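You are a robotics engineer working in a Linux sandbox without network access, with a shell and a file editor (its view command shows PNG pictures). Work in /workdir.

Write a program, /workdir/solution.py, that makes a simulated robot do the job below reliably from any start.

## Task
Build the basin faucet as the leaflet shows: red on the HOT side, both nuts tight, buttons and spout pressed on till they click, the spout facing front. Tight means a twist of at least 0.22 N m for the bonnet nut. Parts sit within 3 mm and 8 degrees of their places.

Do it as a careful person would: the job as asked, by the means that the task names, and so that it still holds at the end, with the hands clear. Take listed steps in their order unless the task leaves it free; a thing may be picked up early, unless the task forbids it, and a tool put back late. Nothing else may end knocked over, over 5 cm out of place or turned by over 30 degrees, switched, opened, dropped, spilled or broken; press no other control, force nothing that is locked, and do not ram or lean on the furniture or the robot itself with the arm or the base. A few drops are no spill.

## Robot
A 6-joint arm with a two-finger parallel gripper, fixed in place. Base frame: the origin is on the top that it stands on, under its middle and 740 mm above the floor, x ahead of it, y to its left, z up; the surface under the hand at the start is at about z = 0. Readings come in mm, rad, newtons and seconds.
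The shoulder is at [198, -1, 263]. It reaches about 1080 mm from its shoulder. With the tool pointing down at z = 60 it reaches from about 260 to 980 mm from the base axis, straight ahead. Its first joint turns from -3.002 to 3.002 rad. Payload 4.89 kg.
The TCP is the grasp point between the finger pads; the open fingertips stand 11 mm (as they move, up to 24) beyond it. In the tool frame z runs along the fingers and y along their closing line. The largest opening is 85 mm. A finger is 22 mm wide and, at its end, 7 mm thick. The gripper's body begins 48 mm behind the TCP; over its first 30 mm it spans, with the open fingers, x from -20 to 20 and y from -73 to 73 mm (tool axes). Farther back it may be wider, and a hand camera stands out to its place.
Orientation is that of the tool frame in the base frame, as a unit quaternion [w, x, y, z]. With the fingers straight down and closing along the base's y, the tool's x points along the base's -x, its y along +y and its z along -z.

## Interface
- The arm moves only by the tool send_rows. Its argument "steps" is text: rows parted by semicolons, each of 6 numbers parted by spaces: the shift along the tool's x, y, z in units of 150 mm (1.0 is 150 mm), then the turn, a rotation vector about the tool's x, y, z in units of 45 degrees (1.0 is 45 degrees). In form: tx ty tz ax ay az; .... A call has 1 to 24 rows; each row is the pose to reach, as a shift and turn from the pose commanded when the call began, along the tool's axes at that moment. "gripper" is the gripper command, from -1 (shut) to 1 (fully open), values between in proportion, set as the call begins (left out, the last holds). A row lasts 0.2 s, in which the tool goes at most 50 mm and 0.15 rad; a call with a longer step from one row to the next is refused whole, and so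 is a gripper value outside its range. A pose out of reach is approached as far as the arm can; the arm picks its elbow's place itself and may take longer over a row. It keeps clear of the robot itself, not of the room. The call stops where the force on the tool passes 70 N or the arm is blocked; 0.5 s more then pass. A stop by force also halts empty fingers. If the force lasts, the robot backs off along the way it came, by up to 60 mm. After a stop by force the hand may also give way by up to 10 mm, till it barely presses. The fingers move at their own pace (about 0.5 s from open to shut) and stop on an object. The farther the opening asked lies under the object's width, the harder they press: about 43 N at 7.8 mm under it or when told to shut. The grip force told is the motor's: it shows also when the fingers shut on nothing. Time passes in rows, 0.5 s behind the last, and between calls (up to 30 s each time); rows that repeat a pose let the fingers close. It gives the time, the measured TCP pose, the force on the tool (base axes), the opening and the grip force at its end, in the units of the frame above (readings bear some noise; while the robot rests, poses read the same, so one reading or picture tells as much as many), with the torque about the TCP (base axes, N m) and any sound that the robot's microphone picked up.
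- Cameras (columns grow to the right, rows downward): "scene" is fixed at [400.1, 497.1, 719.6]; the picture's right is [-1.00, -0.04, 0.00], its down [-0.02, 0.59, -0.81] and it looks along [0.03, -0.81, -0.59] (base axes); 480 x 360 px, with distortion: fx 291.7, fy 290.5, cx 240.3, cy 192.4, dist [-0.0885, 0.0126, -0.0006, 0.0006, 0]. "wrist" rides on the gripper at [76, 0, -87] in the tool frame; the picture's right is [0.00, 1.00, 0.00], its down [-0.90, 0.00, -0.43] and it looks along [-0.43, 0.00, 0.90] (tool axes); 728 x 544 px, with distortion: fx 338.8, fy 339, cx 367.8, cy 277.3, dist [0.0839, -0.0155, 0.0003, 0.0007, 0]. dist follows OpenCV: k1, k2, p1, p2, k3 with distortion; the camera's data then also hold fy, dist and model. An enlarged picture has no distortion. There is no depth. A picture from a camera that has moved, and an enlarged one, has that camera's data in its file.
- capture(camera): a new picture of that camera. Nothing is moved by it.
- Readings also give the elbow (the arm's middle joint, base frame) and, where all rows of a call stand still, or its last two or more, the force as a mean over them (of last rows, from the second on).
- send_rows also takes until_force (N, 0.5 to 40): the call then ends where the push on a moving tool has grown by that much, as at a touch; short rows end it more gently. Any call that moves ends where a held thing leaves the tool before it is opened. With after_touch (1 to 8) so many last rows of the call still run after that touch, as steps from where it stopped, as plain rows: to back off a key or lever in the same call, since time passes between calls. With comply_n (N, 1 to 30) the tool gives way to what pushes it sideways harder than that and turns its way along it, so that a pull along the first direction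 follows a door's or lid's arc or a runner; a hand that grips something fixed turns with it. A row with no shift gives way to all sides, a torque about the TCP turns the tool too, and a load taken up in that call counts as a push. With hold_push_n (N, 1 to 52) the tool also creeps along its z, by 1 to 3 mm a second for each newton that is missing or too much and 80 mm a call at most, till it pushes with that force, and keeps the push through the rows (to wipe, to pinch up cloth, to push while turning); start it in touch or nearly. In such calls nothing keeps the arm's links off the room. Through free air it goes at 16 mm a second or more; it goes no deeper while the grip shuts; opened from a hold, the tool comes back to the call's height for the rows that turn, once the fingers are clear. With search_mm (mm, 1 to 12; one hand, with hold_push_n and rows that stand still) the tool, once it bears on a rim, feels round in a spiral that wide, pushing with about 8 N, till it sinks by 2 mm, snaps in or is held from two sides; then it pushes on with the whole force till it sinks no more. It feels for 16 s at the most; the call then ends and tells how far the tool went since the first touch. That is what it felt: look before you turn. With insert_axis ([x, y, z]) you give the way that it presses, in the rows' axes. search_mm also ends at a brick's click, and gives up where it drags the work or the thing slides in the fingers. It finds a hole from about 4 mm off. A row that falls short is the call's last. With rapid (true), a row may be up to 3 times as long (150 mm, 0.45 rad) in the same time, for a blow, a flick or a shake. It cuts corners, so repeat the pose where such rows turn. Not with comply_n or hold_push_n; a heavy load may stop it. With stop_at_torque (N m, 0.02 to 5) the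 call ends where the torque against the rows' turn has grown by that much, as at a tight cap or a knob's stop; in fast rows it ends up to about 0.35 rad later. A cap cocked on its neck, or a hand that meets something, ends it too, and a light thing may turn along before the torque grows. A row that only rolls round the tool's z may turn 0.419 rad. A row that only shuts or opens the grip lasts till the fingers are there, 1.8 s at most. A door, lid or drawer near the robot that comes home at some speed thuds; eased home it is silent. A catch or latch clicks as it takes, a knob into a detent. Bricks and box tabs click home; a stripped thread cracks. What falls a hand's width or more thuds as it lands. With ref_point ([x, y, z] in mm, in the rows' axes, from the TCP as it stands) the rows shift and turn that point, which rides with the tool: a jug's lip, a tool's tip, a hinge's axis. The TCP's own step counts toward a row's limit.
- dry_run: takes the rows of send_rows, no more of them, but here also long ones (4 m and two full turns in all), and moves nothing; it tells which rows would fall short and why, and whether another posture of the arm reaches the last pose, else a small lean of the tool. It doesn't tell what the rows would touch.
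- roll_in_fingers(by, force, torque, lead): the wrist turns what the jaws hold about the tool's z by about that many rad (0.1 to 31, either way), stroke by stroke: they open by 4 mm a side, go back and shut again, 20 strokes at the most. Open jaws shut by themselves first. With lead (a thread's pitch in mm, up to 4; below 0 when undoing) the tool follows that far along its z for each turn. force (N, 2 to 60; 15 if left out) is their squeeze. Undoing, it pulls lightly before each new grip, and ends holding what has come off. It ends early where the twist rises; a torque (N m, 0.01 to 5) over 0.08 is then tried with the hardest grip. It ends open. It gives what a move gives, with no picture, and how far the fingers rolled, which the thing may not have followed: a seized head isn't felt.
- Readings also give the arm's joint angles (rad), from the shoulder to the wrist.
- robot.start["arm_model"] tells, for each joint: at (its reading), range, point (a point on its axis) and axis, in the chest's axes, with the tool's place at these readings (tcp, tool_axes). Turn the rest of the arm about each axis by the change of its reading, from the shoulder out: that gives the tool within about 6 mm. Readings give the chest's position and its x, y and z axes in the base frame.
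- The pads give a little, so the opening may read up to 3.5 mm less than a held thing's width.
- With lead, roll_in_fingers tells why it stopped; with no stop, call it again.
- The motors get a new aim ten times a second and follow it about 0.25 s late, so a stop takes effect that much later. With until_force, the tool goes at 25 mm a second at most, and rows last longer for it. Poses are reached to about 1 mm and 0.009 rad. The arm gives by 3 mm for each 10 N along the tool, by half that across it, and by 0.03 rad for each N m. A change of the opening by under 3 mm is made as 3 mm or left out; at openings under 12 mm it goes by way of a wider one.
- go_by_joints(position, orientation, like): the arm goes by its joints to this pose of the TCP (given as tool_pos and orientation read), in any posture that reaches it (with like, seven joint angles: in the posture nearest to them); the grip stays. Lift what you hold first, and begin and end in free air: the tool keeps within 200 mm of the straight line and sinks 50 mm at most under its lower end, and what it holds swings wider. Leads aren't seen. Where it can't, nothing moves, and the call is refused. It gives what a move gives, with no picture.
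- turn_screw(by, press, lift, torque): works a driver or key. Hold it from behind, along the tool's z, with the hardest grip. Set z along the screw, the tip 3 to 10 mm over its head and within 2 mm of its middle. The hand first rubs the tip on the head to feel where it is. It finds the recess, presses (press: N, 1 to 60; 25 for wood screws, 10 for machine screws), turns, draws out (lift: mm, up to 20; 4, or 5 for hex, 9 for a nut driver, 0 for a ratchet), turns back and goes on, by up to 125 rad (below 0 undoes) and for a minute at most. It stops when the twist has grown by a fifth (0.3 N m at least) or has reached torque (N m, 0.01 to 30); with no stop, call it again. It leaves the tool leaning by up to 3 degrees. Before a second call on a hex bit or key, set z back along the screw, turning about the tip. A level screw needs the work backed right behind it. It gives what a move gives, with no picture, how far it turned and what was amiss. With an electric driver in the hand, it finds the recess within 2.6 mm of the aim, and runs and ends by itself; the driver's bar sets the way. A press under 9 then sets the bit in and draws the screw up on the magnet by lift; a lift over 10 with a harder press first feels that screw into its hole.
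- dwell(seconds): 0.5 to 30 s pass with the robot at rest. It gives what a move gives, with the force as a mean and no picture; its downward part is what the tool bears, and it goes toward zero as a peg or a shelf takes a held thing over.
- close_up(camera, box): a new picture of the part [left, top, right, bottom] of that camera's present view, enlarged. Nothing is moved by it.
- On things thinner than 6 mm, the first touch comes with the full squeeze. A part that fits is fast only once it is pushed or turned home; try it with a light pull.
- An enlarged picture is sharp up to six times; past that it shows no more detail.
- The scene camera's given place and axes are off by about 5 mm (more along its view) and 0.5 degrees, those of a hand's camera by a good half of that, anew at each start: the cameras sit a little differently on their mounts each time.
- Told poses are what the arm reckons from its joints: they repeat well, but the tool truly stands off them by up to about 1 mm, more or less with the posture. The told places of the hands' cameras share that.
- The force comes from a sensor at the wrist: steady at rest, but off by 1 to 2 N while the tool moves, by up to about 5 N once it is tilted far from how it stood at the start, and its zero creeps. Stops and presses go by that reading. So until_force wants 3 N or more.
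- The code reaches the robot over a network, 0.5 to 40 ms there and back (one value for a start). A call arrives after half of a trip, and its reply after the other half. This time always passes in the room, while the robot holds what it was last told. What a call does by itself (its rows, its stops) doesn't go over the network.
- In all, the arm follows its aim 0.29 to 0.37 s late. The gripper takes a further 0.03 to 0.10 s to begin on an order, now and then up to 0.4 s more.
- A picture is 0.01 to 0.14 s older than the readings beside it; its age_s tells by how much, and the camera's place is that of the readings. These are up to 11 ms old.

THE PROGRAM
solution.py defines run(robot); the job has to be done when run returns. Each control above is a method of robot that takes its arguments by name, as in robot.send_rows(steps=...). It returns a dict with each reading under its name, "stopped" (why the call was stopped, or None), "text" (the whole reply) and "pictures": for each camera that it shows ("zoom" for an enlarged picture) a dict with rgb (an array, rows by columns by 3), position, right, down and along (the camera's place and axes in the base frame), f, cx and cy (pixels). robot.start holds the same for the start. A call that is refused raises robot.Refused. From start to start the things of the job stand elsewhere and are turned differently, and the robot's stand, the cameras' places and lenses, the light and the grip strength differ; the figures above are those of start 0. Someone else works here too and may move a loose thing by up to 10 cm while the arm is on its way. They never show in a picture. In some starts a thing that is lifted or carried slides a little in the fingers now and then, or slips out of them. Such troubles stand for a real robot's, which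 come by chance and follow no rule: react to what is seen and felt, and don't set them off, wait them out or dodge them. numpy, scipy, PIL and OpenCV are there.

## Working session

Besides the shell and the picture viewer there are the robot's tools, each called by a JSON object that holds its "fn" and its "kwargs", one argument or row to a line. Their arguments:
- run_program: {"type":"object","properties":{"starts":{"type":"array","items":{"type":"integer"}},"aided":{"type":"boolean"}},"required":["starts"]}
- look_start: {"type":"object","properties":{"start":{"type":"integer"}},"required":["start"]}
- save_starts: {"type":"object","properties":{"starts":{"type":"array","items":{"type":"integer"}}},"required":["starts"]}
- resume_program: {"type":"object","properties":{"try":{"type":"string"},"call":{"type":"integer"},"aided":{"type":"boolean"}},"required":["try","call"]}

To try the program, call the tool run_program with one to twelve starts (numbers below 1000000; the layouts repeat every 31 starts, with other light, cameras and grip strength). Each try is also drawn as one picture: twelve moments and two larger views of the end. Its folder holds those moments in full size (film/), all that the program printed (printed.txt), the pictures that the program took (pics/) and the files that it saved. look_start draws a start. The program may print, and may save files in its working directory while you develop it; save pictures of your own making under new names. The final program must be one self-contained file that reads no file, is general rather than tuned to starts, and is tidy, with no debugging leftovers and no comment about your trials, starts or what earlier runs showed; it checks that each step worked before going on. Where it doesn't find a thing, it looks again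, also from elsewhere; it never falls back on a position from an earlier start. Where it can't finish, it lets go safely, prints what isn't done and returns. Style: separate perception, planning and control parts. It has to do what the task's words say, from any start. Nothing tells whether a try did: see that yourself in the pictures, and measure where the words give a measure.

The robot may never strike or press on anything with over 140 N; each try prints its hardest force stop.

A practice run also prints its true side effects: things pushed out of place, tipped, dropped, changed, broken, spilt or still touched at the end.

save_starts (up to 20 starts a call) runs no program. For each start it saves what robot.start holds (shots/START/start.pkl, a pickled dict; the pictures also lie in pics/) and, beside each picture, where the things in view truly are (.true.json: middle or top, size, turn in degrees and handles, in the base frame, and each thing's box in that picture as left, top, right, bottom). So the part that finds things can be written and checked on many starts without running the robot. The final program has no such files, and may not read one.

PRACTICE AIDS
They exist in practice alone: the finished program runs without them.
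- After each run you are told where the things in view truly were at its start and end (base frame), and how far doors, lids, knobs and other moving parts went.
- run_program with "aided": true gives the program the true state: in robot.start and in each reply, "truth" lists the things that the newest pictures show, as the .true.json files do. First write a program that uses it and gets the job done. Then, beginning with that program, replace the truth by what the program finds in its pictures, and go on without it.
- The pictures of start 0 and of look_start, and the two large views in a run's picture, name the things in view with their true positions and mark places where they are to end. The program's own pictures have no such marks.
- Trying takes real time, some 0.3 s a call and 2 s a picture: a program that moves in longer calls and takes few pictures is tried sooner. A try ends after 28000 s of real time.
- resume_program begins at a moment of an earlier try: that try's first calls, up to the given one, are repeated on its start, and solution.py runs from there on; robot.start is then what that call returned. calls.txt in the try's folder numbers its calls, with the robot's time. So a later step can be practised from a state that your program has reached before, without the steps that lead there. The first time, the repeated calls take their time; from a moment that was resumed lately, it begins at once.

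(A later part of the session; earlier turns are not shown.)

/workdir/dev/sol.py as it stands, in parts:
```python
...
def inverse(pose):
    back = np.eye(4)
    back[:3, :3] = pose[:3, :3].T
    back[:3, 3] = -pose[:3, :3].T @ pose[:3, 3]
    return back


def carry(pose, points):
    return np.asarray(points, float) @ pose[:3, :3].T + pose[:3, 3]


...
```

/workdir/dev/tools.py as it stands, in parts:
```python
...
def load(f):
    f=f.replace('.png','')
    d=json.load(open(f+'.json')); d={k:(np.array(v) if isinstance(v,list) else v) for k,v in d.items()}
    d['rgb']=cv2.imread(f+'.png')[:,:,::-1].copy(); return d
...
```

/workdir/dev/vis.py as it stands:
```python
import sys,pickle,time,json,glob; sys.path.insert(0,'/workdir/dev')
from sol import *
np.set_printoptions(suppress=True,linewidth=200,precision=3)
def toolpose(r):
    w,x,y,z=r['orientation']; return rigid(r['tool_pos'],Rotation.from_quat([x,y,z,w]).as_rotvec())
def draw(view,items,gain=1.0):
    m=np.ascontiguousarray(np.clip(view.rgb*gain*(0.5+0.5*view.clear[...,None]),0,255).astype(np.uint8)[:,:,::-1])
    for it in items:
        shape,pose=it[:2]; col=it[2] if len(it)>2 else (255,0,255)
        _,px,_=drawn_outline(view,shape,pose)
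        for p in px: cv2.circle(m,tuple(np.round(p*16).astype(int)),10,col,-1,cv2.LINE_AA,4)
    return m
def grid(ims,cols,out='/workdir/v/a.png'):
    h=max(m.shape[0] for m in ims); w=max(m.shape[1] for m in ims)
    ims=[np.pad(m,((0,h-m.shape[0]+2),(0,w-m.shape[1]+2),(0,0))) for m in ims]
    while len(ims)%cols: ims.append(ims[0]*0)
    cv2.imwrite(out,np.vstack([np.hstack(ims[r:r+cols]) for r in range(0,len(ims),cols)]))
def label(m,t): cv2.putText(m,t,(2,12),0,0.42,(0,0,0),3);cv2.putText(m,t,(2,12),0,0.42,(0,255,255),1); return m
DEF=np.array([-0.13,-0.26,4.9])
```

```bash
cd /workdir && for i in 1 2 3 4 5 6; do echo "## e$i"; cat dev/e$i.py; done; cat runs/011_start7/printed.txt | cut -c1-400; cat runs/014_start7/printed.txt | cut -c1-300
```

```text
## e1
def run(robot):
    e=Ex(robot); arm=e.arm; e.calibrate(); e.save()
    back=heading(e.body[:3,1])
    c=e.thing('valve cartridge',0)
    v=e.wide()
    held=e.pick('red cartridge',c,31,17,back)
    tgt=carry(e.body,[-52,0,64])
    arm.sweep(e.over(held,tgt,back,110)); arm.line(e.over(held,tgt,back,12)); e.say('over')
    v=e.zoom('over',tgt+15*Z,45)
    arm.line(e.over(held,tgt,back,3)); e.say('near')
    arm.line(e.over(held,tgt,back,-28),step=5,until_force=6); e.say('in')
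    e.zoom('in',tgt+15*Z,45)
    arm.grip(40); e.say('open')
    arm.line(shifted(arm.aim,70*Z)); e.zoom('after',tgt+15*Z,45)
    print([t for t in e.last.get('truth',[]) if 'cartr' in t['name']], carry(e.body,[-52,0,0]))
    # nut
    c=e.thing('bonnet nut',1)
    held=e.pick('nut',c,2,36,back)
    arm.sweep(e.over(held,tgt,back,110)); arm.line(e.over(held,tgt,back,52)); e.say('over')
    e.zoom('over',tgt+50*Z,45)
    arm.line(e.over(held,tgt,back,-10),step=5,until_force=5); e.say('on')
    e.zoom('on',tgt+15*Z,45)
    e.save()
## e2
def run(robot):
    e=Ex(robot,'/workdir/dev/state7.pkl'); arm=e.arm
    tgt=carry(e.body,[-52,0,64]); e.say('start')
    for k in range(6):
        r=arm.note(robot.roll_in_fingers(by=6.3,lead=1.5,torque=0.33)); arm.aim=arm.pose; e.say('roll'); print(r['joint angles'][6], {k:v for k,v in r.items() if k not in ('pictures','text','truth') and k not in robot.start})
        e.zoom('on',tgt+15*Z,45)
        print([(t['centre'],t['yaw'],t['tilt'],t['foot_top_z']) for t in e.last.get('truth',[]) if t['centre'][2]>50 and t['name'] in('bonnet nut','valve cartridge')])
## e3
def run(robot):
    e=Ex(robot,'/workdir/dev/state7.pkl'); arm=e.arm
    back=heading(e.body[:3,1])
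    tgt=carry(e.body,[-52,0,0]); e.say('start')
    def tr(): print([(t['name'],t['centre'],t['yaw'],t['tilt'],t['foot_top_z']) for t in e.last.get('truth',[]) if np.hypot(*(np.array(t['centre'])-tgt)[:2])<30])
    arm.line(shifted(arm.aim,80*Z))
    held=e.pick('cover',e.thing('trim cover',1),4,45,back)
    arm.sweep(e.over(held,tgt,back,180)); arm.line(e.over(held,tgt,back,116)); e.say('over')
    e.zoom('over',tgt+114*Z,45)
    arm.line(e.over(held,tgt,back,46),step=5,until_force=5); e.say('on')
    e.zoom('on',tgt+80*Z,45); tr()
    arm.grip(65); arm.line(shifted(arm.aim,70*Z)); e.zoom('after',tgt+80*Z,45); tr()
    # handle, diagonal
    t=[t for t in e.truth if t['name']=='cross handle'][0]
    yaw=np.radians(t['yaw']); f=back+wrap(yaw+np.pi/4-back,np.pi/2)
    held=e.pick('handle',np.array(t['centre']),3,40,f,yaw=yaw)
    f2=back+np.pi/4
    arm.sweep(e.over(held,tgt,f2,180)); arm.line(e.over(held,tgt,f2,116)); e.say('over')
    e.zoom('over',tgt+114*Z,45)
    arm.line(e.over(held,tgt,f2,80),step=5,until_force=5); e.say('on')
    e.zoom('on',tgt+100*Z,45); tr()
    e.save()
## e4
import time
def run(robot):
    e=Ex(robot,'/workdir/dev/state7.pkl'); arm=e.arm
    back=heading(e.body[:3,1])
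    tgt=carry(e.body,[-52,0,0]); e.say('start')
    def tr(): print([(t['name'],t['centre'],t['yaw'],t['tilt'],t['foot_top_z']) for t in e.last.get('truth',[]) if np.hypot(*(np.array(t['centre'])-tgt)[:2])<30 and t['centre'][2]>80])
    p=arm.aim
    for k in range(4):
        p=shifted(p,-1*Z); arm.rows([p,p,p]); e.say('step')
    arm.rows([arm.aim]*3,hold_push_n=12,search_mm=2); e.say('search')
    e.zoom('on',tgt+100*Z,45); tr()
    arm.rows([arm.aim]*3,hold_push_n=12,search_mm=2); e.say('search')
    e.zoom('on',tgt+100*Z,45); tr()
    arm.grip(60); arm.line(shifted(arm.aim,70*Z)); e.zoom('after',tgt+80*Z,45); tr()
    c=e.thing('index button',0)
    held=e.pick('red button',c,4,18,back)
    arm.sweep(e.over(held,tgt,back,180)); arm.line(e.over(held,tgt,back,116)); e.say('over')
    e.zoom('over',tgt+114*Z,35)
    arm.line(e.over(held,tgt,back,100),step=5,until_force=5); e.say('on')
    e.zoom('on',tgt+110*Z,35); tr()
    e.save()
## e5
def run(robot):
    e=Ex(robot,'/workdir/dev/state7.pkl'); arm=e.arm
    back=heading(e.body[:3,1])
    tgt=carry(e.body,[-52,0,0]); e.say('start')
    def tr(zmin=45): print([(t['name'],t['centre'],t['yaw'],t['tilt'],t['foot_top_z']) for t in e.last.get('truth',[]) if np.hypot(*(np.array(t['centre'])-tgt)[:2])<45 and t['centre'][2]>zmin])
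    def press(n,most):
        p=arm.aim
        for k in range(n):
            p=shifted(p,-1*Z); r=arm.rows([p,p]); e.say('step')
            if 'click' in r['text'] or arm.force[2]>most: break
    press(16,40)
    e.zoom('on',tgt+110*Z,35); tr(100)
    arm.line(shifted(arm.aim,2*Z)); e.say('pull')
    arm.grip(40); arm.line(shifted(arm.aim,70*Z)); e.zoom('after',tgt+100*Z,45); tr(90)
    tgt=carry(e.body,[0,-6,0])
    held=e.pick('seal',e.thing('spout seal'),2,25,back,squeeze=22)
    f=back
    arm.sweep(e.over(held,tgt,f+np.pi/2,180)); arm.line(e.over(held,tgt,f+np.pi/2,82)); e.say('over')
    e.zoom('over',tgt+80*Z,35)
    arm.line(e.over(held,tgt,f+np.pi/2,48),step=5,until_force=4); e.say('on')
    e.zoom('on',tgt+70*Z,35); tr()
    if arm.pose[2,3]-held[2,3]>52:
        arm.line(e.over(held,tgt,f+np.pi/2,48),step=5,until_force=12); e.say('on')
    arm.grip(36); arm.line(shifted(arm.aim,70*Z)); e.zoom('after',tgt+60*Z,35); tr()
    # spout
    arm.line(shifted(arm.aim,(330-arm.aim[2,3])*Z))
    rk=[t for t in e.truth if t['name']=='valve rack'][0]; R=rigid([*rk['centre'][:2],0],np.radians(rk['yaw'])*Z)
    sp=R@rigid([RACK_PEG_X,0,22],np.pi/2*Z); sh=SHAPES['spout']; vs=[]
    for df in (0.9,-0.9,0):
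        f=heading(sp[:3,0])+df
        arm.sweep(pointing_down(sp[:3,3]+210*Z+30*sp[:3,0]-40*level(f),f),opening=45); vs.append(e.zoom('spout',carry(sp,sh.middle),100))
    for reach in (6,2):
        q,sp=refine(vs,sh,sp,(3,3,1,0.06,0.06,0.1),reach,pivot=sp); print('spout',q,inverse(R)@sp)
    g=sp@rigid([3,0,118])@pointing_down([0,0,0],0)
    arm.line(g@rigid([0,0,-70])); arm.line(g,step=15,until_force=8); e.say('down'); e.zoom('down',carry(sp,[10,0,80]),70)
    arm.grip(0); e.say('grip'); held=inverse(arm.pose)@sp
    arm.line(shifted(arm.aim,30*sp[:3,2]),step=10); e.say('lift'); arm.line(shifted(arm.aim,90*Z)); e.say('up')
    v=e.zoom('held',carry(arm.pose@held,[0,0,40]),60)
    q,p2=refine([v],sh,arm.pose@held,(0.7,0.7,0.3,0.02,0.02,0.02),2,pivot=arm.pose); h2=inverse(arm.pose)@p2; print(q,held,h2); held=h2
    goal=e.body@rigid([0,-6,0],-np.pi/2*Z)
    def at(z): return shifted(goal,z*Z)@inverse(held)
    arm.sweep(at(150)); arm.line(at(82)); e.say('over'); e.zoom('over',tgt+85*Z,35)
    arm.line(at(52),step=5,until_force=5); e.say('on'); print((arm.pose@held)[2,3]); e.zoom('on',tgt+70*Z,35); tr()
    press(18,42); e.zoom('on',tgt+70*Z,35); tr()
    arm.line(shifted(arm.aim,2*Z)); e.say('pull')
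    arm.grip(45); arm.line(shifted(arm.aim,90*Z)); e.zoom('after',tgt+100*Z,80); tr()
    e.save()
## e6
def run(robot):
    e=Ex(robot); arm=e.arm; kin=e.kin; e.calibrate(); body=e.body
    back=heading(body[:3,1]); truth={(t['name'],tuple(t['centre'])):t for t in e.truth}
    for x, y in ((-250, -170), (-250, 130), (250, 130), (250, -170)):
        arm.sweep(kin.within_reach(pointing_down(carry(body, [x,y,360]), back)))
        r=robot.capture(camera='wrist'); e.view('survey',r['pictures']['wrist']); print(arm.reply['text'].count('reach'),arm.reply['stopped'])
        for t in r.get('truth',[]): truth.setdefault((t['name'],tuple(t['centre'])),t)
    e.truth=list(truth.values())
    if np.linalg.norm(e.thing('lift rod')-[725,-292,63])>3:
        seen=set()
        for t in e.truth:
            if t['name']=='leaflet' or (t['name'] in seen and t['tilt']<10): continue
            seen.add(t['name']); p=np.array(t['centre'])
            arm.sweep(kin.within_reach(pointing_down([p[0],p[1],240],back))); e.zoom(('part',t),p,max(t['size'])/2+15)
        e.save(); return
    rk=[t for t in e.truth if t['name']=='valve rack'][0]; R=rigid([*rk['centre'][:2],0],np.radians(rk['yaw'])*Z)
    rod=R@rigid([RACK_ROD_X,0,4]); sh=SHAPES['rod']; vs=[]
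    for df in (0.9,-0.9,0):
        f=heading(R[:3,0])+df
        arm.sweep(pointing_down(rod[:3,3]+230*Z,f),opening=35); vs.append(e.zoom('rod',carry(rod,sh.middle),55))
    for reach in (5,2):
        q,rod=refine(vs,sh,rod,(2,2,1,0.05,0.05,0.001),reach,pivot=rod); print('rod',q,(inverse(R)@rod)[:3,2:].T)
    g=rod@rigid([0,0,120])@pointing_down([0,0,0],0)
    arm.line(g@rigid([0,0,-50])); arm.line(g,step=15,until_force=8); e.say('down'); e.zoom('down',carry(rod,[0,0,80]),40)
    arm.grip(0); e.say('grip'); held=inverse(arm.pose)@rod
    arm.line(shifted(arm.aim,25*rod[:3,2]),step=10); e.say('lift'); arm.line(shifted(arm.aim,90*Z)); e.say('up')
    goal=body@rigid([0,18,0],-np.pi/2*Z+np.pi*Z)
    def at(z): return shifted(goal,z*Z)@inverse(held)
    arm.sweep(shifted(at(150),-60*body[:3,1]))
    v=e.zoom('held',carry(arm.pose@held,[0,0,70]),45)
    q,p2=refine([v],sh,arm.pose@held,(0.7,0.7,0.5,0.02,0.02,0.001),2,pivot=arm.pose); h2=inverse(arm.pose)@p2; print(q,held[:3,2:].T,h2[:3,2:].T); held=h2
    arm.sweep(at(100)); arm.line(at(64)); e.say('over'); e.zoom('over',carry(goal,[0,0,60]),15)
    arm.line(at(0),step=5,until_force=4); e.say('on'); print((arm.pose@held)[2,3]); e.zoom('on',carry(goal,[0,0,60]),25)
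    arm.grip(35); arm.line(shifted(arm.aim,70*Z)); e.zoom('after',carry(goal,[0,0,100]),60)
    print([t for t in e.last['truth'] if t['name']=='lift rod'])
    e.save()
start t57.3 [-52.3   -0.61  86.18] tilt [0. 3.] F [0.1, -0.1, -0.3] M [0.0, 0.08, 0.02] w 34.9 g 31.0 mean force: [0.02, -0.03, -0.09]
roll t86.0 [-52.4    0.09  84.08] tilt [ 1. -1.] F [-0.4, -0.8, -0.1] M [0.12, -0.07, 0.02] w 51.8 g 0.1 mean force: [-0.17, -0.79, -0.11]|fingers rolled: 6.301|strokes: 4
1.07 {'mean force': [-0.17, -0.79, -0.11], 'fingers rolled': 6.301, 'strokes': 4}
[([602.0, -160.0, 75.0], -164.0, 0, [38.0, 112.0]), ([602.0, -160.0, 67.0], -136.0, 0, [60.0, 74.0])]
roll t115.3 [-52.3    0.29  83.68] tilt [ 7. -4.] F [-0.2, 0.0, 0.3] M [-0.03, -0.03, 0.0] w 51.8 g 0.0 mean force: [-0.28, 0.09, 0.08]|fingers rolled: 6.301|strokes: 4
1.087 {'mean force': [-0.28, 0.09, 0.08], 'fingers rolled': 6.301, 'strokes': 4}
[([602.0, -160.0, 75.0], -164.0, 0, [38.0, 112.0]), ([602.0, -160.0, 65.0], -137.0, 0, [58.0, 72.0])]
roll t152.5 [-52.8   -0.11  82.38] tilt [ 4. -7.] F [0.0, 0.1, -0.4] M [-0.03, 0.02, -0.02] w 51.8 g 0.1 mean force: [0.14, 0.21, -0.26]|fingers rolled: 5.48|strokes: 5|stopped: the twist at the wrist rose to the torque asked for
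0.021 {'mean force': [0.14, 0.21, -0.26], 'fingers rolled': 5.48, 'strokes': 5}
[([602.0, -160.0, 75.0], -164.0, 0, [38.0, 112.0]), ([602.0, -160.0, 64.0], -135.0, 0, [57.0, 71.0])]
roll t164.7 [-52.7   -0.11  82.38] tilt [ 6. -8.] F [-0.1, 0.3, 0.1] M [-0.06, 0.0, -0.01] w 52.5 g 0.1 mean force: [-0.06, 0.33, 0.15]|fingers rolled: 0.0|strokes: 2|stopped: the twist at the wrist rose to the torque asked for
0.026 {'mean force': [-0.06, 0.33, 0.15], 'fingers rolled': 0.0, 'strokes': 2}
[([602.0, -160.0, 75.0], -164.0, 0, [38.0, 112.0]), ([602.0, -160.0, 64.0], -135.0, 0, [57.0, 71.0])]
roll t176.8 [-52.6   -0.21  82.38] tilt [ 6. -8.] F [0.1, 0.0, 0.2] M [-0.02, 0.01, 0.0] w 52.5 g 0.0 mean force: [0.0, 0.12, 0.05]|fingers rolled: 0.0|strokes: 2|stopped: the twist at the wrist rose to the torque asked for
0.023 {'mean force': [0.0, 0.12, 0.05], 'fingers rolled': 0.0, 'strokes': 2}
[([602.0, -160.0, 75.0], -164.0, 0, [38.0, 112.0]), ([602.0, -160.0, 64.0], -135.0, 0, [57.0, 71.0])]
roll t189.0 [-52.6   -0.21  82.38] tilt [ 7. -6.] F [0.8, 0.0, 0.0] M [0.0, 0.12, 0.0] w 52.5 g 0.0 mean force: [0.73, -0.08, -0.16]|fingers rolled: 0.0|strokes: 2|stopped: the twist at the wrist rose to the torque asked for
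0.04 {'mean force': [0.73, -0.08, -0.16], 'fingers rolled': 0.0, 'strokes': 2}
[([602.0, -160.0, 75.0], -164.0, 0, [38.0, 112.0]), ([602.0, -160.0, 64.0], -136.0, 0, [57.0, 71.0])]
start t224.4 [-52.7   -0.19 132.08] tilt [-1. -1.] F [0.8, -0.2, 0.0] M [0.0, 0.13, 0.0] w 17.6 g 31.0 mean force: [0.77, -0.16, 0.0]
step t225.4 [-52.8   -0.09 131.98] tilt [-1. -1.] F [0.9, 0.1, 1.9] M [-0.02, 0.15, 0.0] w 17.6 g 31.1 
step t226.4 [-53.     0.01 131.98] tilt [-1. -1.] F [0.1, -0.1, 4.4] M [0.04, 0.14, 0.0] w 17.6 g 31.2 
step t227.4 [-53.     0.01 131.88] tilt [-1. -1.] F [-0.9, 0.8, 7.1] M [0.02, 0.18, 0.01] w 17.6 g 30.8 
step t228.4 [-52.9    0.11 131.78] tilt [ 0. -0.] F [0.3, 2.2, 9.4] M [0.09, 0.15, 0.0] w 17.6 g 31.5 
step t229.4 [-53.     0.01 131.78] tilt [-1. -1.] F [-1.8, 1.5, 11.9] M [0.06, 0.23, 0.01] w 17.6 g 30.6 
step t230.3 [-53.     0.01 131.68] tilt [-1. -1.] F [-3.2, 1.9, 14.2] M [0.05, 0.21, 0.01] w 17.6 g 30.9 
step t231.3 [-52.9   -0.29 130.68] tilt [-1.  1.] F [-2.2, 4.1, 14.6] M [0.13, 0.13, 0.02] w 17.6 g 31.3 heard: snap
step t232.3 [-53.    -0.29 130.68] tilt [-1. -1.] F [-4.2, 2.1, 16.6] M [0.11, 0.16, 0.02] w 17.6 g 30.5 
step t233.3 [-52.9   -0.29 130.58] tilt [ 0. -0.] F [-2.9, 4.3, 18.5] M [0.07, 0.12, 0.02] w 17.6 g 30.1 
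step t234.3 [-53.    -0.19 129.68] tilt [-1. -1.] F [-4.6, 2.3, 19.0] M [0.09, 0.22, 0.02] w 17.6 g 30.6 
step t235.3 [-52.9   -0.09 128.68] tilt [-1. -1.] F [-4.6, 2.3, 20.2] M [0.08, 0.29, 0.04] w 17.6 g 30.6 
step t236.3 [-52.9    0.21 127.58] tilt [-1. -1.] F [-5.0, 2.4, 19.9] M [0.08, 0.27, 0.04] w 17.6 g 30.6 
step t237.3 [-52.9    0.41 126.38] tilt [-1. -1.] F [-5.8, 2.7, 19.9] M [0.05, 0.17, 0.04] w 17.6 g 30.4 
step t238.3 [-52.8    0.21 125.88] tilt [-1. -1.] F [-5.7, 3.0, 20.9] M [0.05, 0.23, 0.03] w 17.6 g 30.3 
step t239.3 [-52.8    0.21 125.88] tilt [-3. -3.] F [-6.3, 3.4, 22.6] M [0.07, 0.21, 0.03] w 17.6 g 30.4 
step t240.3 [-52.8    0.21 125.78] tilt [-3. -3.] F [-7.0, 3.7, 25.1] M [0.08, 0.22, 0.03] w 17.6 g 30.8 
[('index button', [602.0, -160.0, 110.0], 106.0, 0, [102.0, 117.0])]
pull t241.1 [-52.8    0.21 125.78] tilt [-3. -3.] F [-5.5, 3.1, 20.1] M [0.05, 0.22, 0.03] w 17.6 g 30.6 
[('cross handle', [602.0, -159.0, 93.0], -90.0, 0, [84.0, 102.0]), ('index button', [602.0, -160.0, 110.0], 106.0, 0, [102.0, 117.0])]
loc seal 0.99 [-0.78  0.35  0.  ] 3.6571435028479845e-11
down t252.1 [-331.08 -175.47   26.66] tilt [-1.  1.] F [0.1, 0.1, -0.1] M [-0.04, 0.05, 0.01] w 48.6 g 0.1 
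grip t253.1 [-331.08 -175.47   26.76] tilt [-1.  1.] F [0.3, 0.5, 0.1] M [-0.09, 0.07, 0.01] w 22.4 g 2.0 mean force: [0.19, 0.18, 0.0]
up t254.9 [-330.18 -175.67  230.06] tilt [-1.  1.] F [0.6, 0.0, -0.6] M [-0.02, 0.12, 0.02] w 22.4 g 2.6 
held seal 0.65 [-0.29  0.   26.7 ] [-0.43  0.24 26.7 ] [    2.42    -1.59 -1000.  ]
over t259.5 [  0.42  -6.84 109.08] tilt [ 0. -0.] F [0.1, 0.5, 0.3] M [-0.09, 0.01, 0.0] w 22.4 g 2.0 
on t260.8 [  0.02  -6.25 100.78] tilt [ 4. -0.] F [0.3, -0.1, -0.6] M [0.0, 0.07, -0.01] w 24.0 g 6.6 stopped in row 4: the force on the tool changed by as much as was asked; the commanded pose now lies on the row's line, as far along as the tool got
[('spout seal', [550.0, -154.0, 83.0], -105.0, 4, [77.0, 89.0])]
on t262.8 [ 0.92 -6.55 78.48] tilt [ 2. -2.] F [0.7, 0.0, 1.7] M [-0.05, 0.09, 0.02] w 24.0 g 7.2 stopped in row 6: the force on the tool changed by as much as was asked; the commanded pose now lies on the row's line, as far along as the tool got
[('spout seal', [550.0, -154.0, 55.0], -106.0, 0, [50.0, 59.0])]
spout 0.5403576493263245 [[ 0.01 -1.   -0.   80.8 ]
 [ 1.    0.01  0.05 -0.69]
 [-0.05 -0.    1.   22.5 ]
 [ 0.    0.    0.    1.  ]]
spout 0.5378061532974243 [[ 0.01 -1.   -0.   80.8 ]
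 [ 1.    0.01  0.05 -0.69]
 [-0.05 -0.    1.   22.56]
 [ 0.    0.    0.    1.  ]]
down t280.4 [-122.65  117.01  139.62] tilt [15. 50.] F [1.1, 0.0, 0.2] M [-0.01, 0.19, 0.0] w 44.8 g 0.0 
grip t282.0 [-122.75  117.11  139.82] tilt [17. 51.] F [0.6, 0.4, 0.8] M [-0.05, 0.04, -0.01] w 16.0 g 30.9 mean force: [0.7, 0.14, 0.64]
lift t283.2 [-122.16  118.23  169.82] tilt [16. 53.] F [1.3, -0.1, -1.5] M [0.02, 0.18, 0.0] w 16.0 g 30.2 
up t284.4 [-122.36  118.17  259.72] tilt [16. 53.] F [0.5, -0.7, -1.8] M [0.12, 0.06, -0.02] w 16.0 g 30.9 
0.713367760181427 [[ -1.    -0.     0.     3.21]
 [ -0.     1.    -0.     0.38]
 [ -0.    -0.    -1.   117.68]
 [  0.     0.     0.     1.  ]] [[ -1.     0.     0.01   2.17]
 [  0.     1.     0.    -0.23]
 [ -0.01   0.    -1.   117.72]
 [  0.     0.     0.     1.  ]]
over t292.9 [ -0.08  -8.7  200.08] tilt [-4. -4.] F [0.6, 1.3, -0.3] M [-0.23, 0.08, 0.01] w 16.0 g 31.2 
on t294.7 [ -0.67  -9.31 176.98] tilt [-0. -3.] F [-0.4, 2.6, -3.7] M [-0.09, -0.08, 0.0] w 16.0 g 31.2 heard: snap|stopped in row 6: the force on the tool changed by as much as was asked; the commanded pose now lies on the row's line, as far along as the tool got
59.28244421585035
[('spout seal', [550.0, -154.0, 55.0], -106.0, 0, [50.0, 59.0]), ('swan spout', [550.0, -115.0, 137.0], -180.0, 0, [59.0, 214.0])]
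step t295.7 [ -0.67  -9.31 176.98] tilt [-0. -3.] F [-0.7, 0.7, -1.8] M [-0.1, -0.07, 0.0] w 16.0 g 30.4 
step t296.7 [ -0.67  -9.31 176.98] tilt [-0. -3.] F [-0.9, 0.9, 1.4] M [-0.09, -0.04, 0.02] w 16.0 g 30.9 
step t297.7 [ -0.67  -9.31 176.98] tilt [-0. -3.] F [-2.2, 1.6, 6.4] M [-0.07, 0.0, 0.0] w 16.0 g 30.8 
step t298.7 [ -0.67  -9.31 176.98] tilt [-0. -3.] F [-2.7, 1.9, 8.8] M [-0.04, 0.05, 0.01] w 16.0 g 31.4 
step t299.7 [ -0.67  -9.31 176.98] tilt [-0. -3.] F [-3.6, 2.5, 11.4] M [-0.06, 0.05, 0.0] w 16.0 g 30.9 
step t300.7 [ -0.67  -9.21 176.98] tilt [-0. -3.] F [-1.4, 4.7, 13.9] M [-0.04, 0.06, 0.0] w 16.0 g 31.0 
step t301.7 [ -0.67  -9.31 176.98] tilt [-0. -3.] F [-5.0, 2.9, 16.5] M [0.0, 0.03, 0.0] w 16.0 g 31.0 
step t302.7 [ -0.67  -9.21 176.98] tilt [-0. -3.] F [-2.6, 5.3, 18.7] M [-0.03, 0.09, 0.0] w 16.0 g 30.9 
step t303.7 [ -0.67  -9.31 176.98] tilt [-0. -3.] F [-5.9, 3.7, 21.5] M [0.01, 0.1, 0.01] w 16.0 g 30.4 
step t304.7 [ -0.48  -8.61 173.78] tilt [ 3. -3.] F [-1.8, 3.1, 17.4] M [0.0, 0.1, 0.0] w 16.0 g 30.7 
step t305.7 [ -0.48  -8.61 173.78] tilt [ 3. -3.] F [-2.7, 0.9, 19.7] M [0.0, 0.1, 0.03] w 16.0 g 30.6 
step t306.7 [ -0.48  -8.71 173.78] tilt [ 3. -3.] F [-3.1, 1.3, 22.0] M [-0.01, 0.16, 0.01] w 16.0 g 30.8 
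step t307.7 [ -0.68  -8.71 171.48] tilt [-0. -6.] F [-2.8, 0.8, 19.1] M [-0.07, 0.07, 0.02] w 16.0 g 30.9 
step t308.6 [ -0.68  -8.71 171.48] tilt [ 3. -6.] F [-3.5, 1.6, 22.4] M [-0.04, 0.12, 0.01] w 16.0 g 30.6 
step t309.6 [ -0.48  -8.51 169.28] tilt [-0. -6.] F [-3.0, 0.2, 20.8] M [0.01, 0.1, 0.01] w 16.0 g 30.6 
step t310.6 [ -0.48  -8.51 169.28] tilt [-0. -6.] F [-3.6, 0.8, 23.6] M [0.02, 0.11, -0.01] w 16.0 g 30.7 
step t311.6 [ -0.48  -8.51 169.28] tilt [ 3. -6.] F [-3.2, 0.6, 23.6] M [0.05, 0.16, 0.0] w 16.0 g 30.5 
step t312.6 [ -0.58  -8.61 166.68] tilt [-0. -6.] F [-2.5, 0.8, 21.3] M [-0.08, 0.09, -0.02] w 16.0 g 31.2 
[('spout seal', [550.0, -154.0, 55.0], -106.0, 0, [50.0, 59.0]), ('swan spout', [550.0, -115.0, 137.0], -180.0, 0, [59.0, 214.0])]
pull t313.4 [ -0.48  -8.61 166.68] tilt [-0. -6.] F [-1.2, 0.4, 15.9] M [-0.11, 0.04, -0.01] w 16.0 g 30.7 
[('spout seal', [550.0, -154.0, 55.0], -106.0, 0, [50.0, 59.0]), ('swan spout', [550.0, -115.0, 137.0], -180.0, 0, [59.0, 214.0])]
```

View /workdir/start0/pics/000_scene.png

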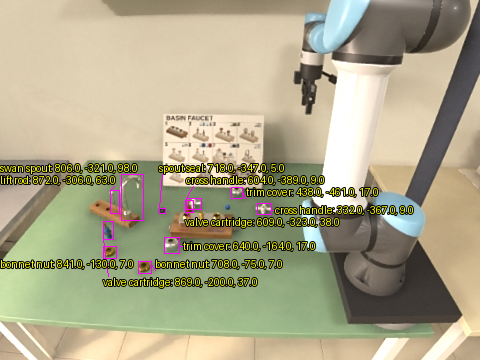

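```bash
cd /workdir && python3 -c "
import pickle,numpy as np
L=pickle.load(open('dev/layouts.pkl','rb'))
print(type(L),len(L))
k=list(L)[0] if isinstance(L,dict) else 0
print(L[k])
"; ls v; ls runs/014_start7 runs/014_start7/pics | head -30; cat runs/014_start7/calls.txt | tail -5
```

```text
<class 'dict'> 31
(array([[   1.,    0.,    0.,  564.],
       [   0.,    1.,    0., -268.],
       [   0.,    0.,    1.,    0.],
       [   0.,    0.,    0.,    1.]]), [{'name': 'valve cartridge', 'centre': [609.0, -323.0, 38.0], 'size': [25.0, 25.0, 74.0], 'yaw': 36.0, 'tilt': 7, 'foot_top_z': [-1.0, 76.0], 'box': [185, 200, 193, 212]}, {'name': 'trim cover', 'centre': [640.0, -164.0, 17.0], 'size': [45.0, 45.0, 34.0], 'yaw': 74.0, 'tilt': 0, 'foot_top_z': [0.0, 34.0], 'box': [164, 237, 179, 253]}, {'name': 'cross handle', 'centre': [332.0, -367.0, 9.0], 'size': [57.0, 57.0, 18.0], 'yaw': -95.0, 'tilt': 0, 'foot_top_z': [0.0, 18.0], 'box': [257, 203, 271, 214]}, {'name': 'valve cartridge', 'centre': [869.0, -200.0, 37.0], 'size': [25.0, 25.0, 74.0], 'yaw': -72.0, 'tilt': 0, 'foot_top_z': [0.0, 74.0], 'box': [103, 221, 113, 239]}, {'name': 'trim cover', 'centre': [438.0, -461.0, 17.0], 'size': [45.0, 45.0, 34.0], 'yaw': 66.0, 'tilt': 0, 'foot_top_z': [0.0, 34.0], 'box': [231, 187, 242, 198]}, {'name': 'cross handle', 'centre': [604.0, -389.0, 9.0], 'size': [57.0, 57.0, 18.0], 'yaw': 7.0, 'tilt': 0, 'foot_top_z': [0.0, 18.0], 'box': [186, 198, 201, 209]}, {'name': 'spout seal', 'centre': [718.0, -347.0, 5.0], 'size': [25.0, 25.0, 9.0], 'yaw': -136.0, 'tilt': 0, 'foot_top_z': [0.0, 9.0], 'box': [159, 208, 165, 213]}, {'name': 'lift rod', 'centre': [872.0, -306.0, 63.0], 'size': [13.0, 13.0, 118.0], 'yaw': 155.0, 'tilt': 2, 'foot_top_z': [4.0, 122.0], 'box': [110, 190, 119, 213]}, {'name':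 'bonnet nut', 'centre': [708.0, -75.0, 7.0], 'size': [36.0, 36.0, 14.0], 'yaw': 42.0, 'tilt': 0, 'foot_top_z': [0.0, 14.0], 'box': [138, 261, 151, 273]}, {'name': 'index button', 'centre': [288.0, -469.0, 8.0], 'size': [18.0, 18.0, 15.0], 'yaw': 112.0, 'tilt': 0, 'foot_top_z': [0.0, 15.0]}, {'name': 'bonnet nut', 'centre': [841.0, -130.0, 7.0], 'size': [36.0, 36.0, 14.0], 'yaw': -161.0, 'tilt': 0, 'foot_top_z': [0.0, 14.0], 'box': [103, 246, 116, 258]}, {'name': 'index button', 'centre': [470.0, -374.0, 8.0], 'size': [18.0, 18.0, 15.0], 'yaw': 136.0, 'tilt': 0, 'foot_top_z': [0.0, 15.0]}, {'name': 'swan spout', 'centre': [806.0, -321.0, 98.0], 'size': [25.0, 102.0, 154.0], 'yaw': -25.0, 'tilt': 3, 'foot_top_z': [18.0, 178.0], 'box': [121, 174, 143, 220]}])
a.png
b.png
sc0.png
sc1.png
sc2.png
runs/014_start7:
calls.txt
film
film.png
log.pkl
pics
printed.txt
solution.py
state.pkl

runs/014_start7/pics:
133_zoom.json
133_zoom.png
153_zoom.json
153_zoom.png
157_zoom.json
157_zoom.png
162_zoom.json
162_zoom.png
166_zoom.json
166_zoom.png
169_zoom.json
169_zoom.png
171_zoom.json
171_zoom.png
176_zoom.json
176_zoom.png
179_zoom.json
179_zoom.png
181_zoom.json
186 312.6 s close_up
187 313.4 s send_rows
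188 315.3 s send_rows
189 316.6 s send_rows
190 316.6 s close_up
```

```bash
cd /workdir && python3 -c "
import pickle,numpy as np
s=pickle.load(open('shots/0/start.pkl','rb'))
print({k:v for k,v in s.items() if k not in ('pictures',)})
"; cat runs/015_start7/printed.txt | cut -c1-400
```

```text
{'stopped': None, 'text': 'time: 0.0\ntool_pos: [190.3, -529.0, 352.8]\norientation: [0.0, 0.0, 1.0, 0.0]\nwrist_force: [0.0, 0.0, 0.0]\nmoment: [0.0, 0.0, 0.0]\nwidth: 85.3\ngripper_force: 0.0\njoint angles: [-1.578, 0.11, 0.0, 1.695, 1.805, 1.571, -1.578]\nelbow: [67.1, -47.0, 684.9]\nchest position: [-0.0, -0.0, 262.9]\nchest axes: [[1.0, 0.0, 0.0], [0.0, 1.0, 0.0], [0.0, 0.0, 1.0]]', 'time': 0.0, 'tool_pos': [190.3, -529.0, 352.8], 'orientation': [0.0, 0.0, 1.0, 0.0], 'wrist_force': [0.0, 0.0, 0.0], 'moment': [0.0, 0.0, 0.0], 'width': 85.3, 'gripper_force': 0.0, 'joint angles': [-1.578, 0.11, 0.0, 1.695, 1.805, 1.571, -1.578], 'elbow': [67.1, -47.0, 684.9], 'chest position': [-0.0, -0.0, 262.9], 'chest axes': [[1.0, 0.0, 0.0], [0.0, 1.0, 0.0], [0.0, 0.0, 1.0]], 'arm_model': {'at': [-1.57795, 0.10961, 0.0, 1.69419, 1.80415, 1.57045, -1.57743], 'range': [[-2.96706, 2.96706], [-1.65806, 1.95477], [0.0, 0.0], [0.03491, 2.86234], [-1.15192, 4.76475], [-2.96706, 2.96706], [-3.05433, 3.05433]], 'point': [[60.0, 0.0, 0.0], [198.0, -1.0, 0.0], [198.0, -1.0, 0.0], [66.7, -46.5, 422.5], [64.0, -427.9, 331.9], [191.0, -428.8, 331.9], [190.3, -528.8, 232.0]], 'axis': [[0.0, 0.0, 1.0], [1.0, -0.0071, 0.0], [0.0, 0.0, 0.0], [1.0, -0.0071, 0.0], [-1.0, 0.0071, 0.0], [0.0071, 1.0, -0.0002], [0.0004, -0.0002, -1.0]], 'slides': [False, False, False, False, False, False, False], 'tcp': [190.3, -528.9, 89.9], 'tool_axes': [[-1.0, 0.0004, -0.0004], [0.0004, 1.0, -0.0002], [0.0004, -0.0002, -1.0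]]}}
calib 0.12842100147833618 [ 0.33 -0.39  0.75] [-0.09  6.44  7.62] [ 549.3  -159.88    0.02] [   0.23    1.14 3141.03]
0 None
0 None
0 None
0 None
rod 0.6280832290649414 [[ 0.03  0.01  1.  ]
 [25.52  0.45  5.46]]
rod 0.6556962728500366 [[ 0.03  0.01  1.  ]
 [25.54  0.48  6.18]]
down t61.2 [-172.96  131.91  125.71] tilt [26. -3.] F [-0.2, 0.4, 0.2] M [-0.07, -0.03, 0.02] w 35.2 g 0.0 
grip t62.2 [-172.96  131.92  126.51] tilt [26. -3.] F [0.3, 0.4, 0.1] M [-0.08, 0.03, 0.0] w 12.8 g 31.1 mean force: [0.09, 0.54, 0.12]
lift t63.4 [-172.35  131.13  150.91] tilt [26. -3.] F [-0.2, 0.1, -0.9] M [0.0, -0.03, 0.0] w 12.8 g 30.7 
up t64.6 [-172.34  131.3   241.51] tilt [26. -3.] F [-0.3, 0.2, -0.5] M [-0.02, -0.08, -0.01] w 12.8 g 30.9 
0.9478304982185364 [[ -0.     0.    -1.  ]
 [  0.08  -0.21 120.47]] [[  0.01   0.    -1.  ]
 [ -0.01  -0.85 120.59]]
over t70.7 [ -0.09  18.35 184.57] tilt [6. 3.] F [0.5, -0.7, 0.4] M [0.07, 0.08, 0.0] w 12.8 g 30.7 
on t73.0 [ -0.59  18.83 150.27] tilt [6. 3.] F [0.6, 0.2, -0.3] M [-0.08, 0.08, 0.01] w 12.8 g 30.4 stopped in row 9: the force on the tool changed by as much as was asked; the commanded pose now lies on the row's line, as far along as the tool got
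29.71208477739684
[{'name': 'lift rod', 'centre': [548.0, -181.0, 87.0], 'size': [13.0, 13.0, 118.0], 'yaw': -91.0, 'tilt': 4, 'foot_top_z': [27.0, 146.0]}]
```

```bash
cd /workdir && cat > dev/plotlay.py <<'E'
import sys; sys.path.insert(0,'/workdir/dev')
from vis import *
Ls=pickle.load(open('dev/layouts.pkl','rb'))
ims=[]
S=0.36
for k,(body,things) in Ls.items():
    m=np.full((int(760*S),int(1250*S),3),235,np.uint8)
    P=lambda p:(int((p[0]+625)*S),int((480-p[1])*S))
    B=inverse(body)
    cv2.rectangle(m,P((-105,50)),P((105,-50)),(60,100,160),-1)
    cv2.circle(m,P(carry(B,[0,0,0])),int(260*S),(0,0,255),1); cv2.circle(m,P(carry(B,[0,0,0])),int(980*S),(0,0,255),1)
    cv2.polylines(m,[np.array([P(carry(B,[x,y,0])) for x,y in((153,-217),(153,147),(-200,147),(-200,-217))])],True,(0,0,0),1)
    for t in things:
        c=carry(B,t['centre']); n=t['name']
        col={'valve cartridge':(255,0,0),'trim cover':(150,150,150),'cross handle':(0,0,0),'spout seal':(255,0,255),'lift rod':(0,200,0),'bonnet nut':(0,200,255),'index button':(0,0,255),'swan spout':(0,120,0)}[n]
        cv2.circle(m,P(c),max(2,int(max(t['size'][:2])/2*S)),col,-1 if t['tilt']<5 else 1)
    label(m,str(k)); ims.append(m)
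grid(ims,4)
E
python3 dev/plotlay.py
```

```text
Traceback (most recent call last):
  File "/workdir/dev/plotlay.py", line 15, in <module>
    col={'valve cartridge':(255,0,0),'trim cover':(150,150,150),'cross handle':(0,0,0),'spout seal':(255,0,255),'lift rod':(0,200,0),'bonnet nut':(0,200,255),'index button':(0,0,255),'swan spout':(0,120,0)}[n]
        ~~~~~~~~~~~~~~~~~~~~~~~~~~~~~~~~~~~~~~~~~~~~~~~~~~~~~~~~~~~~~~~~~~~~~~~~~~~~~~~~~~~~~~~~~~~~~~~~~~~~~~~~~~~~~~~~~~~~~~~~~~~~~~~~~~~~~~~~~~~~~~~~~~~~~~~~~~~~~~~~~~~~~~~~~~~~~~~~~~~~~~~~~~~~~~~~~~~~~~^^^
KeyError: 'leaflet'
```

View /workdir/v/a.png

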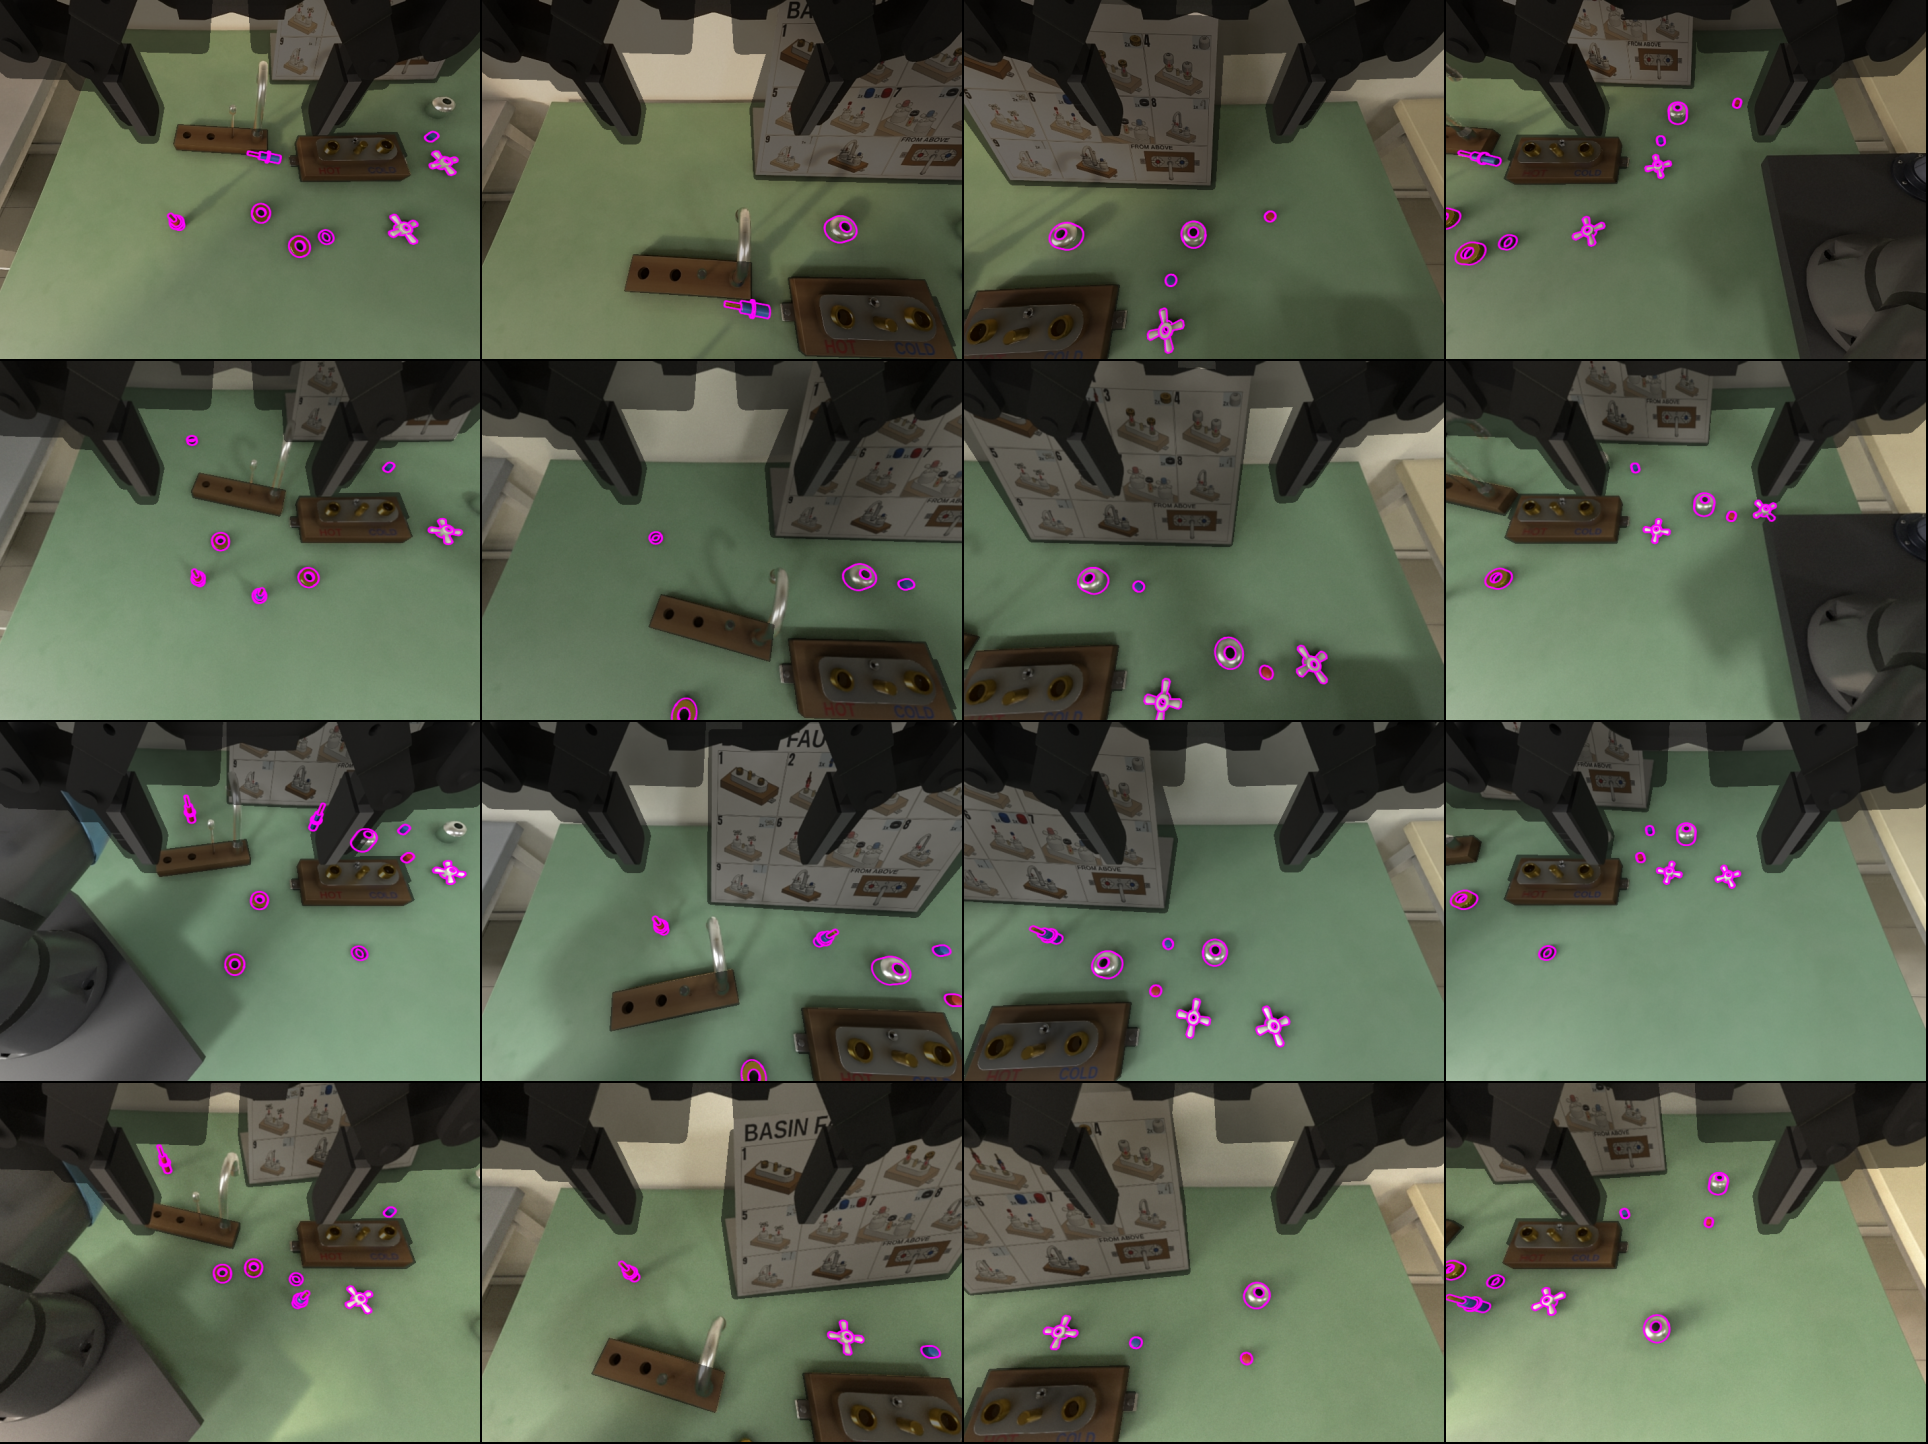

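```bash
cd /workdir && sed -i "s/'swan spout':(0,120,0)}\[n\]/'swan spout':(0,120,0)}.get(n)\n        if col is None: continue/" dev/plotlay.py && python3 dev/plotlay.py
```

```text
(no output)
```

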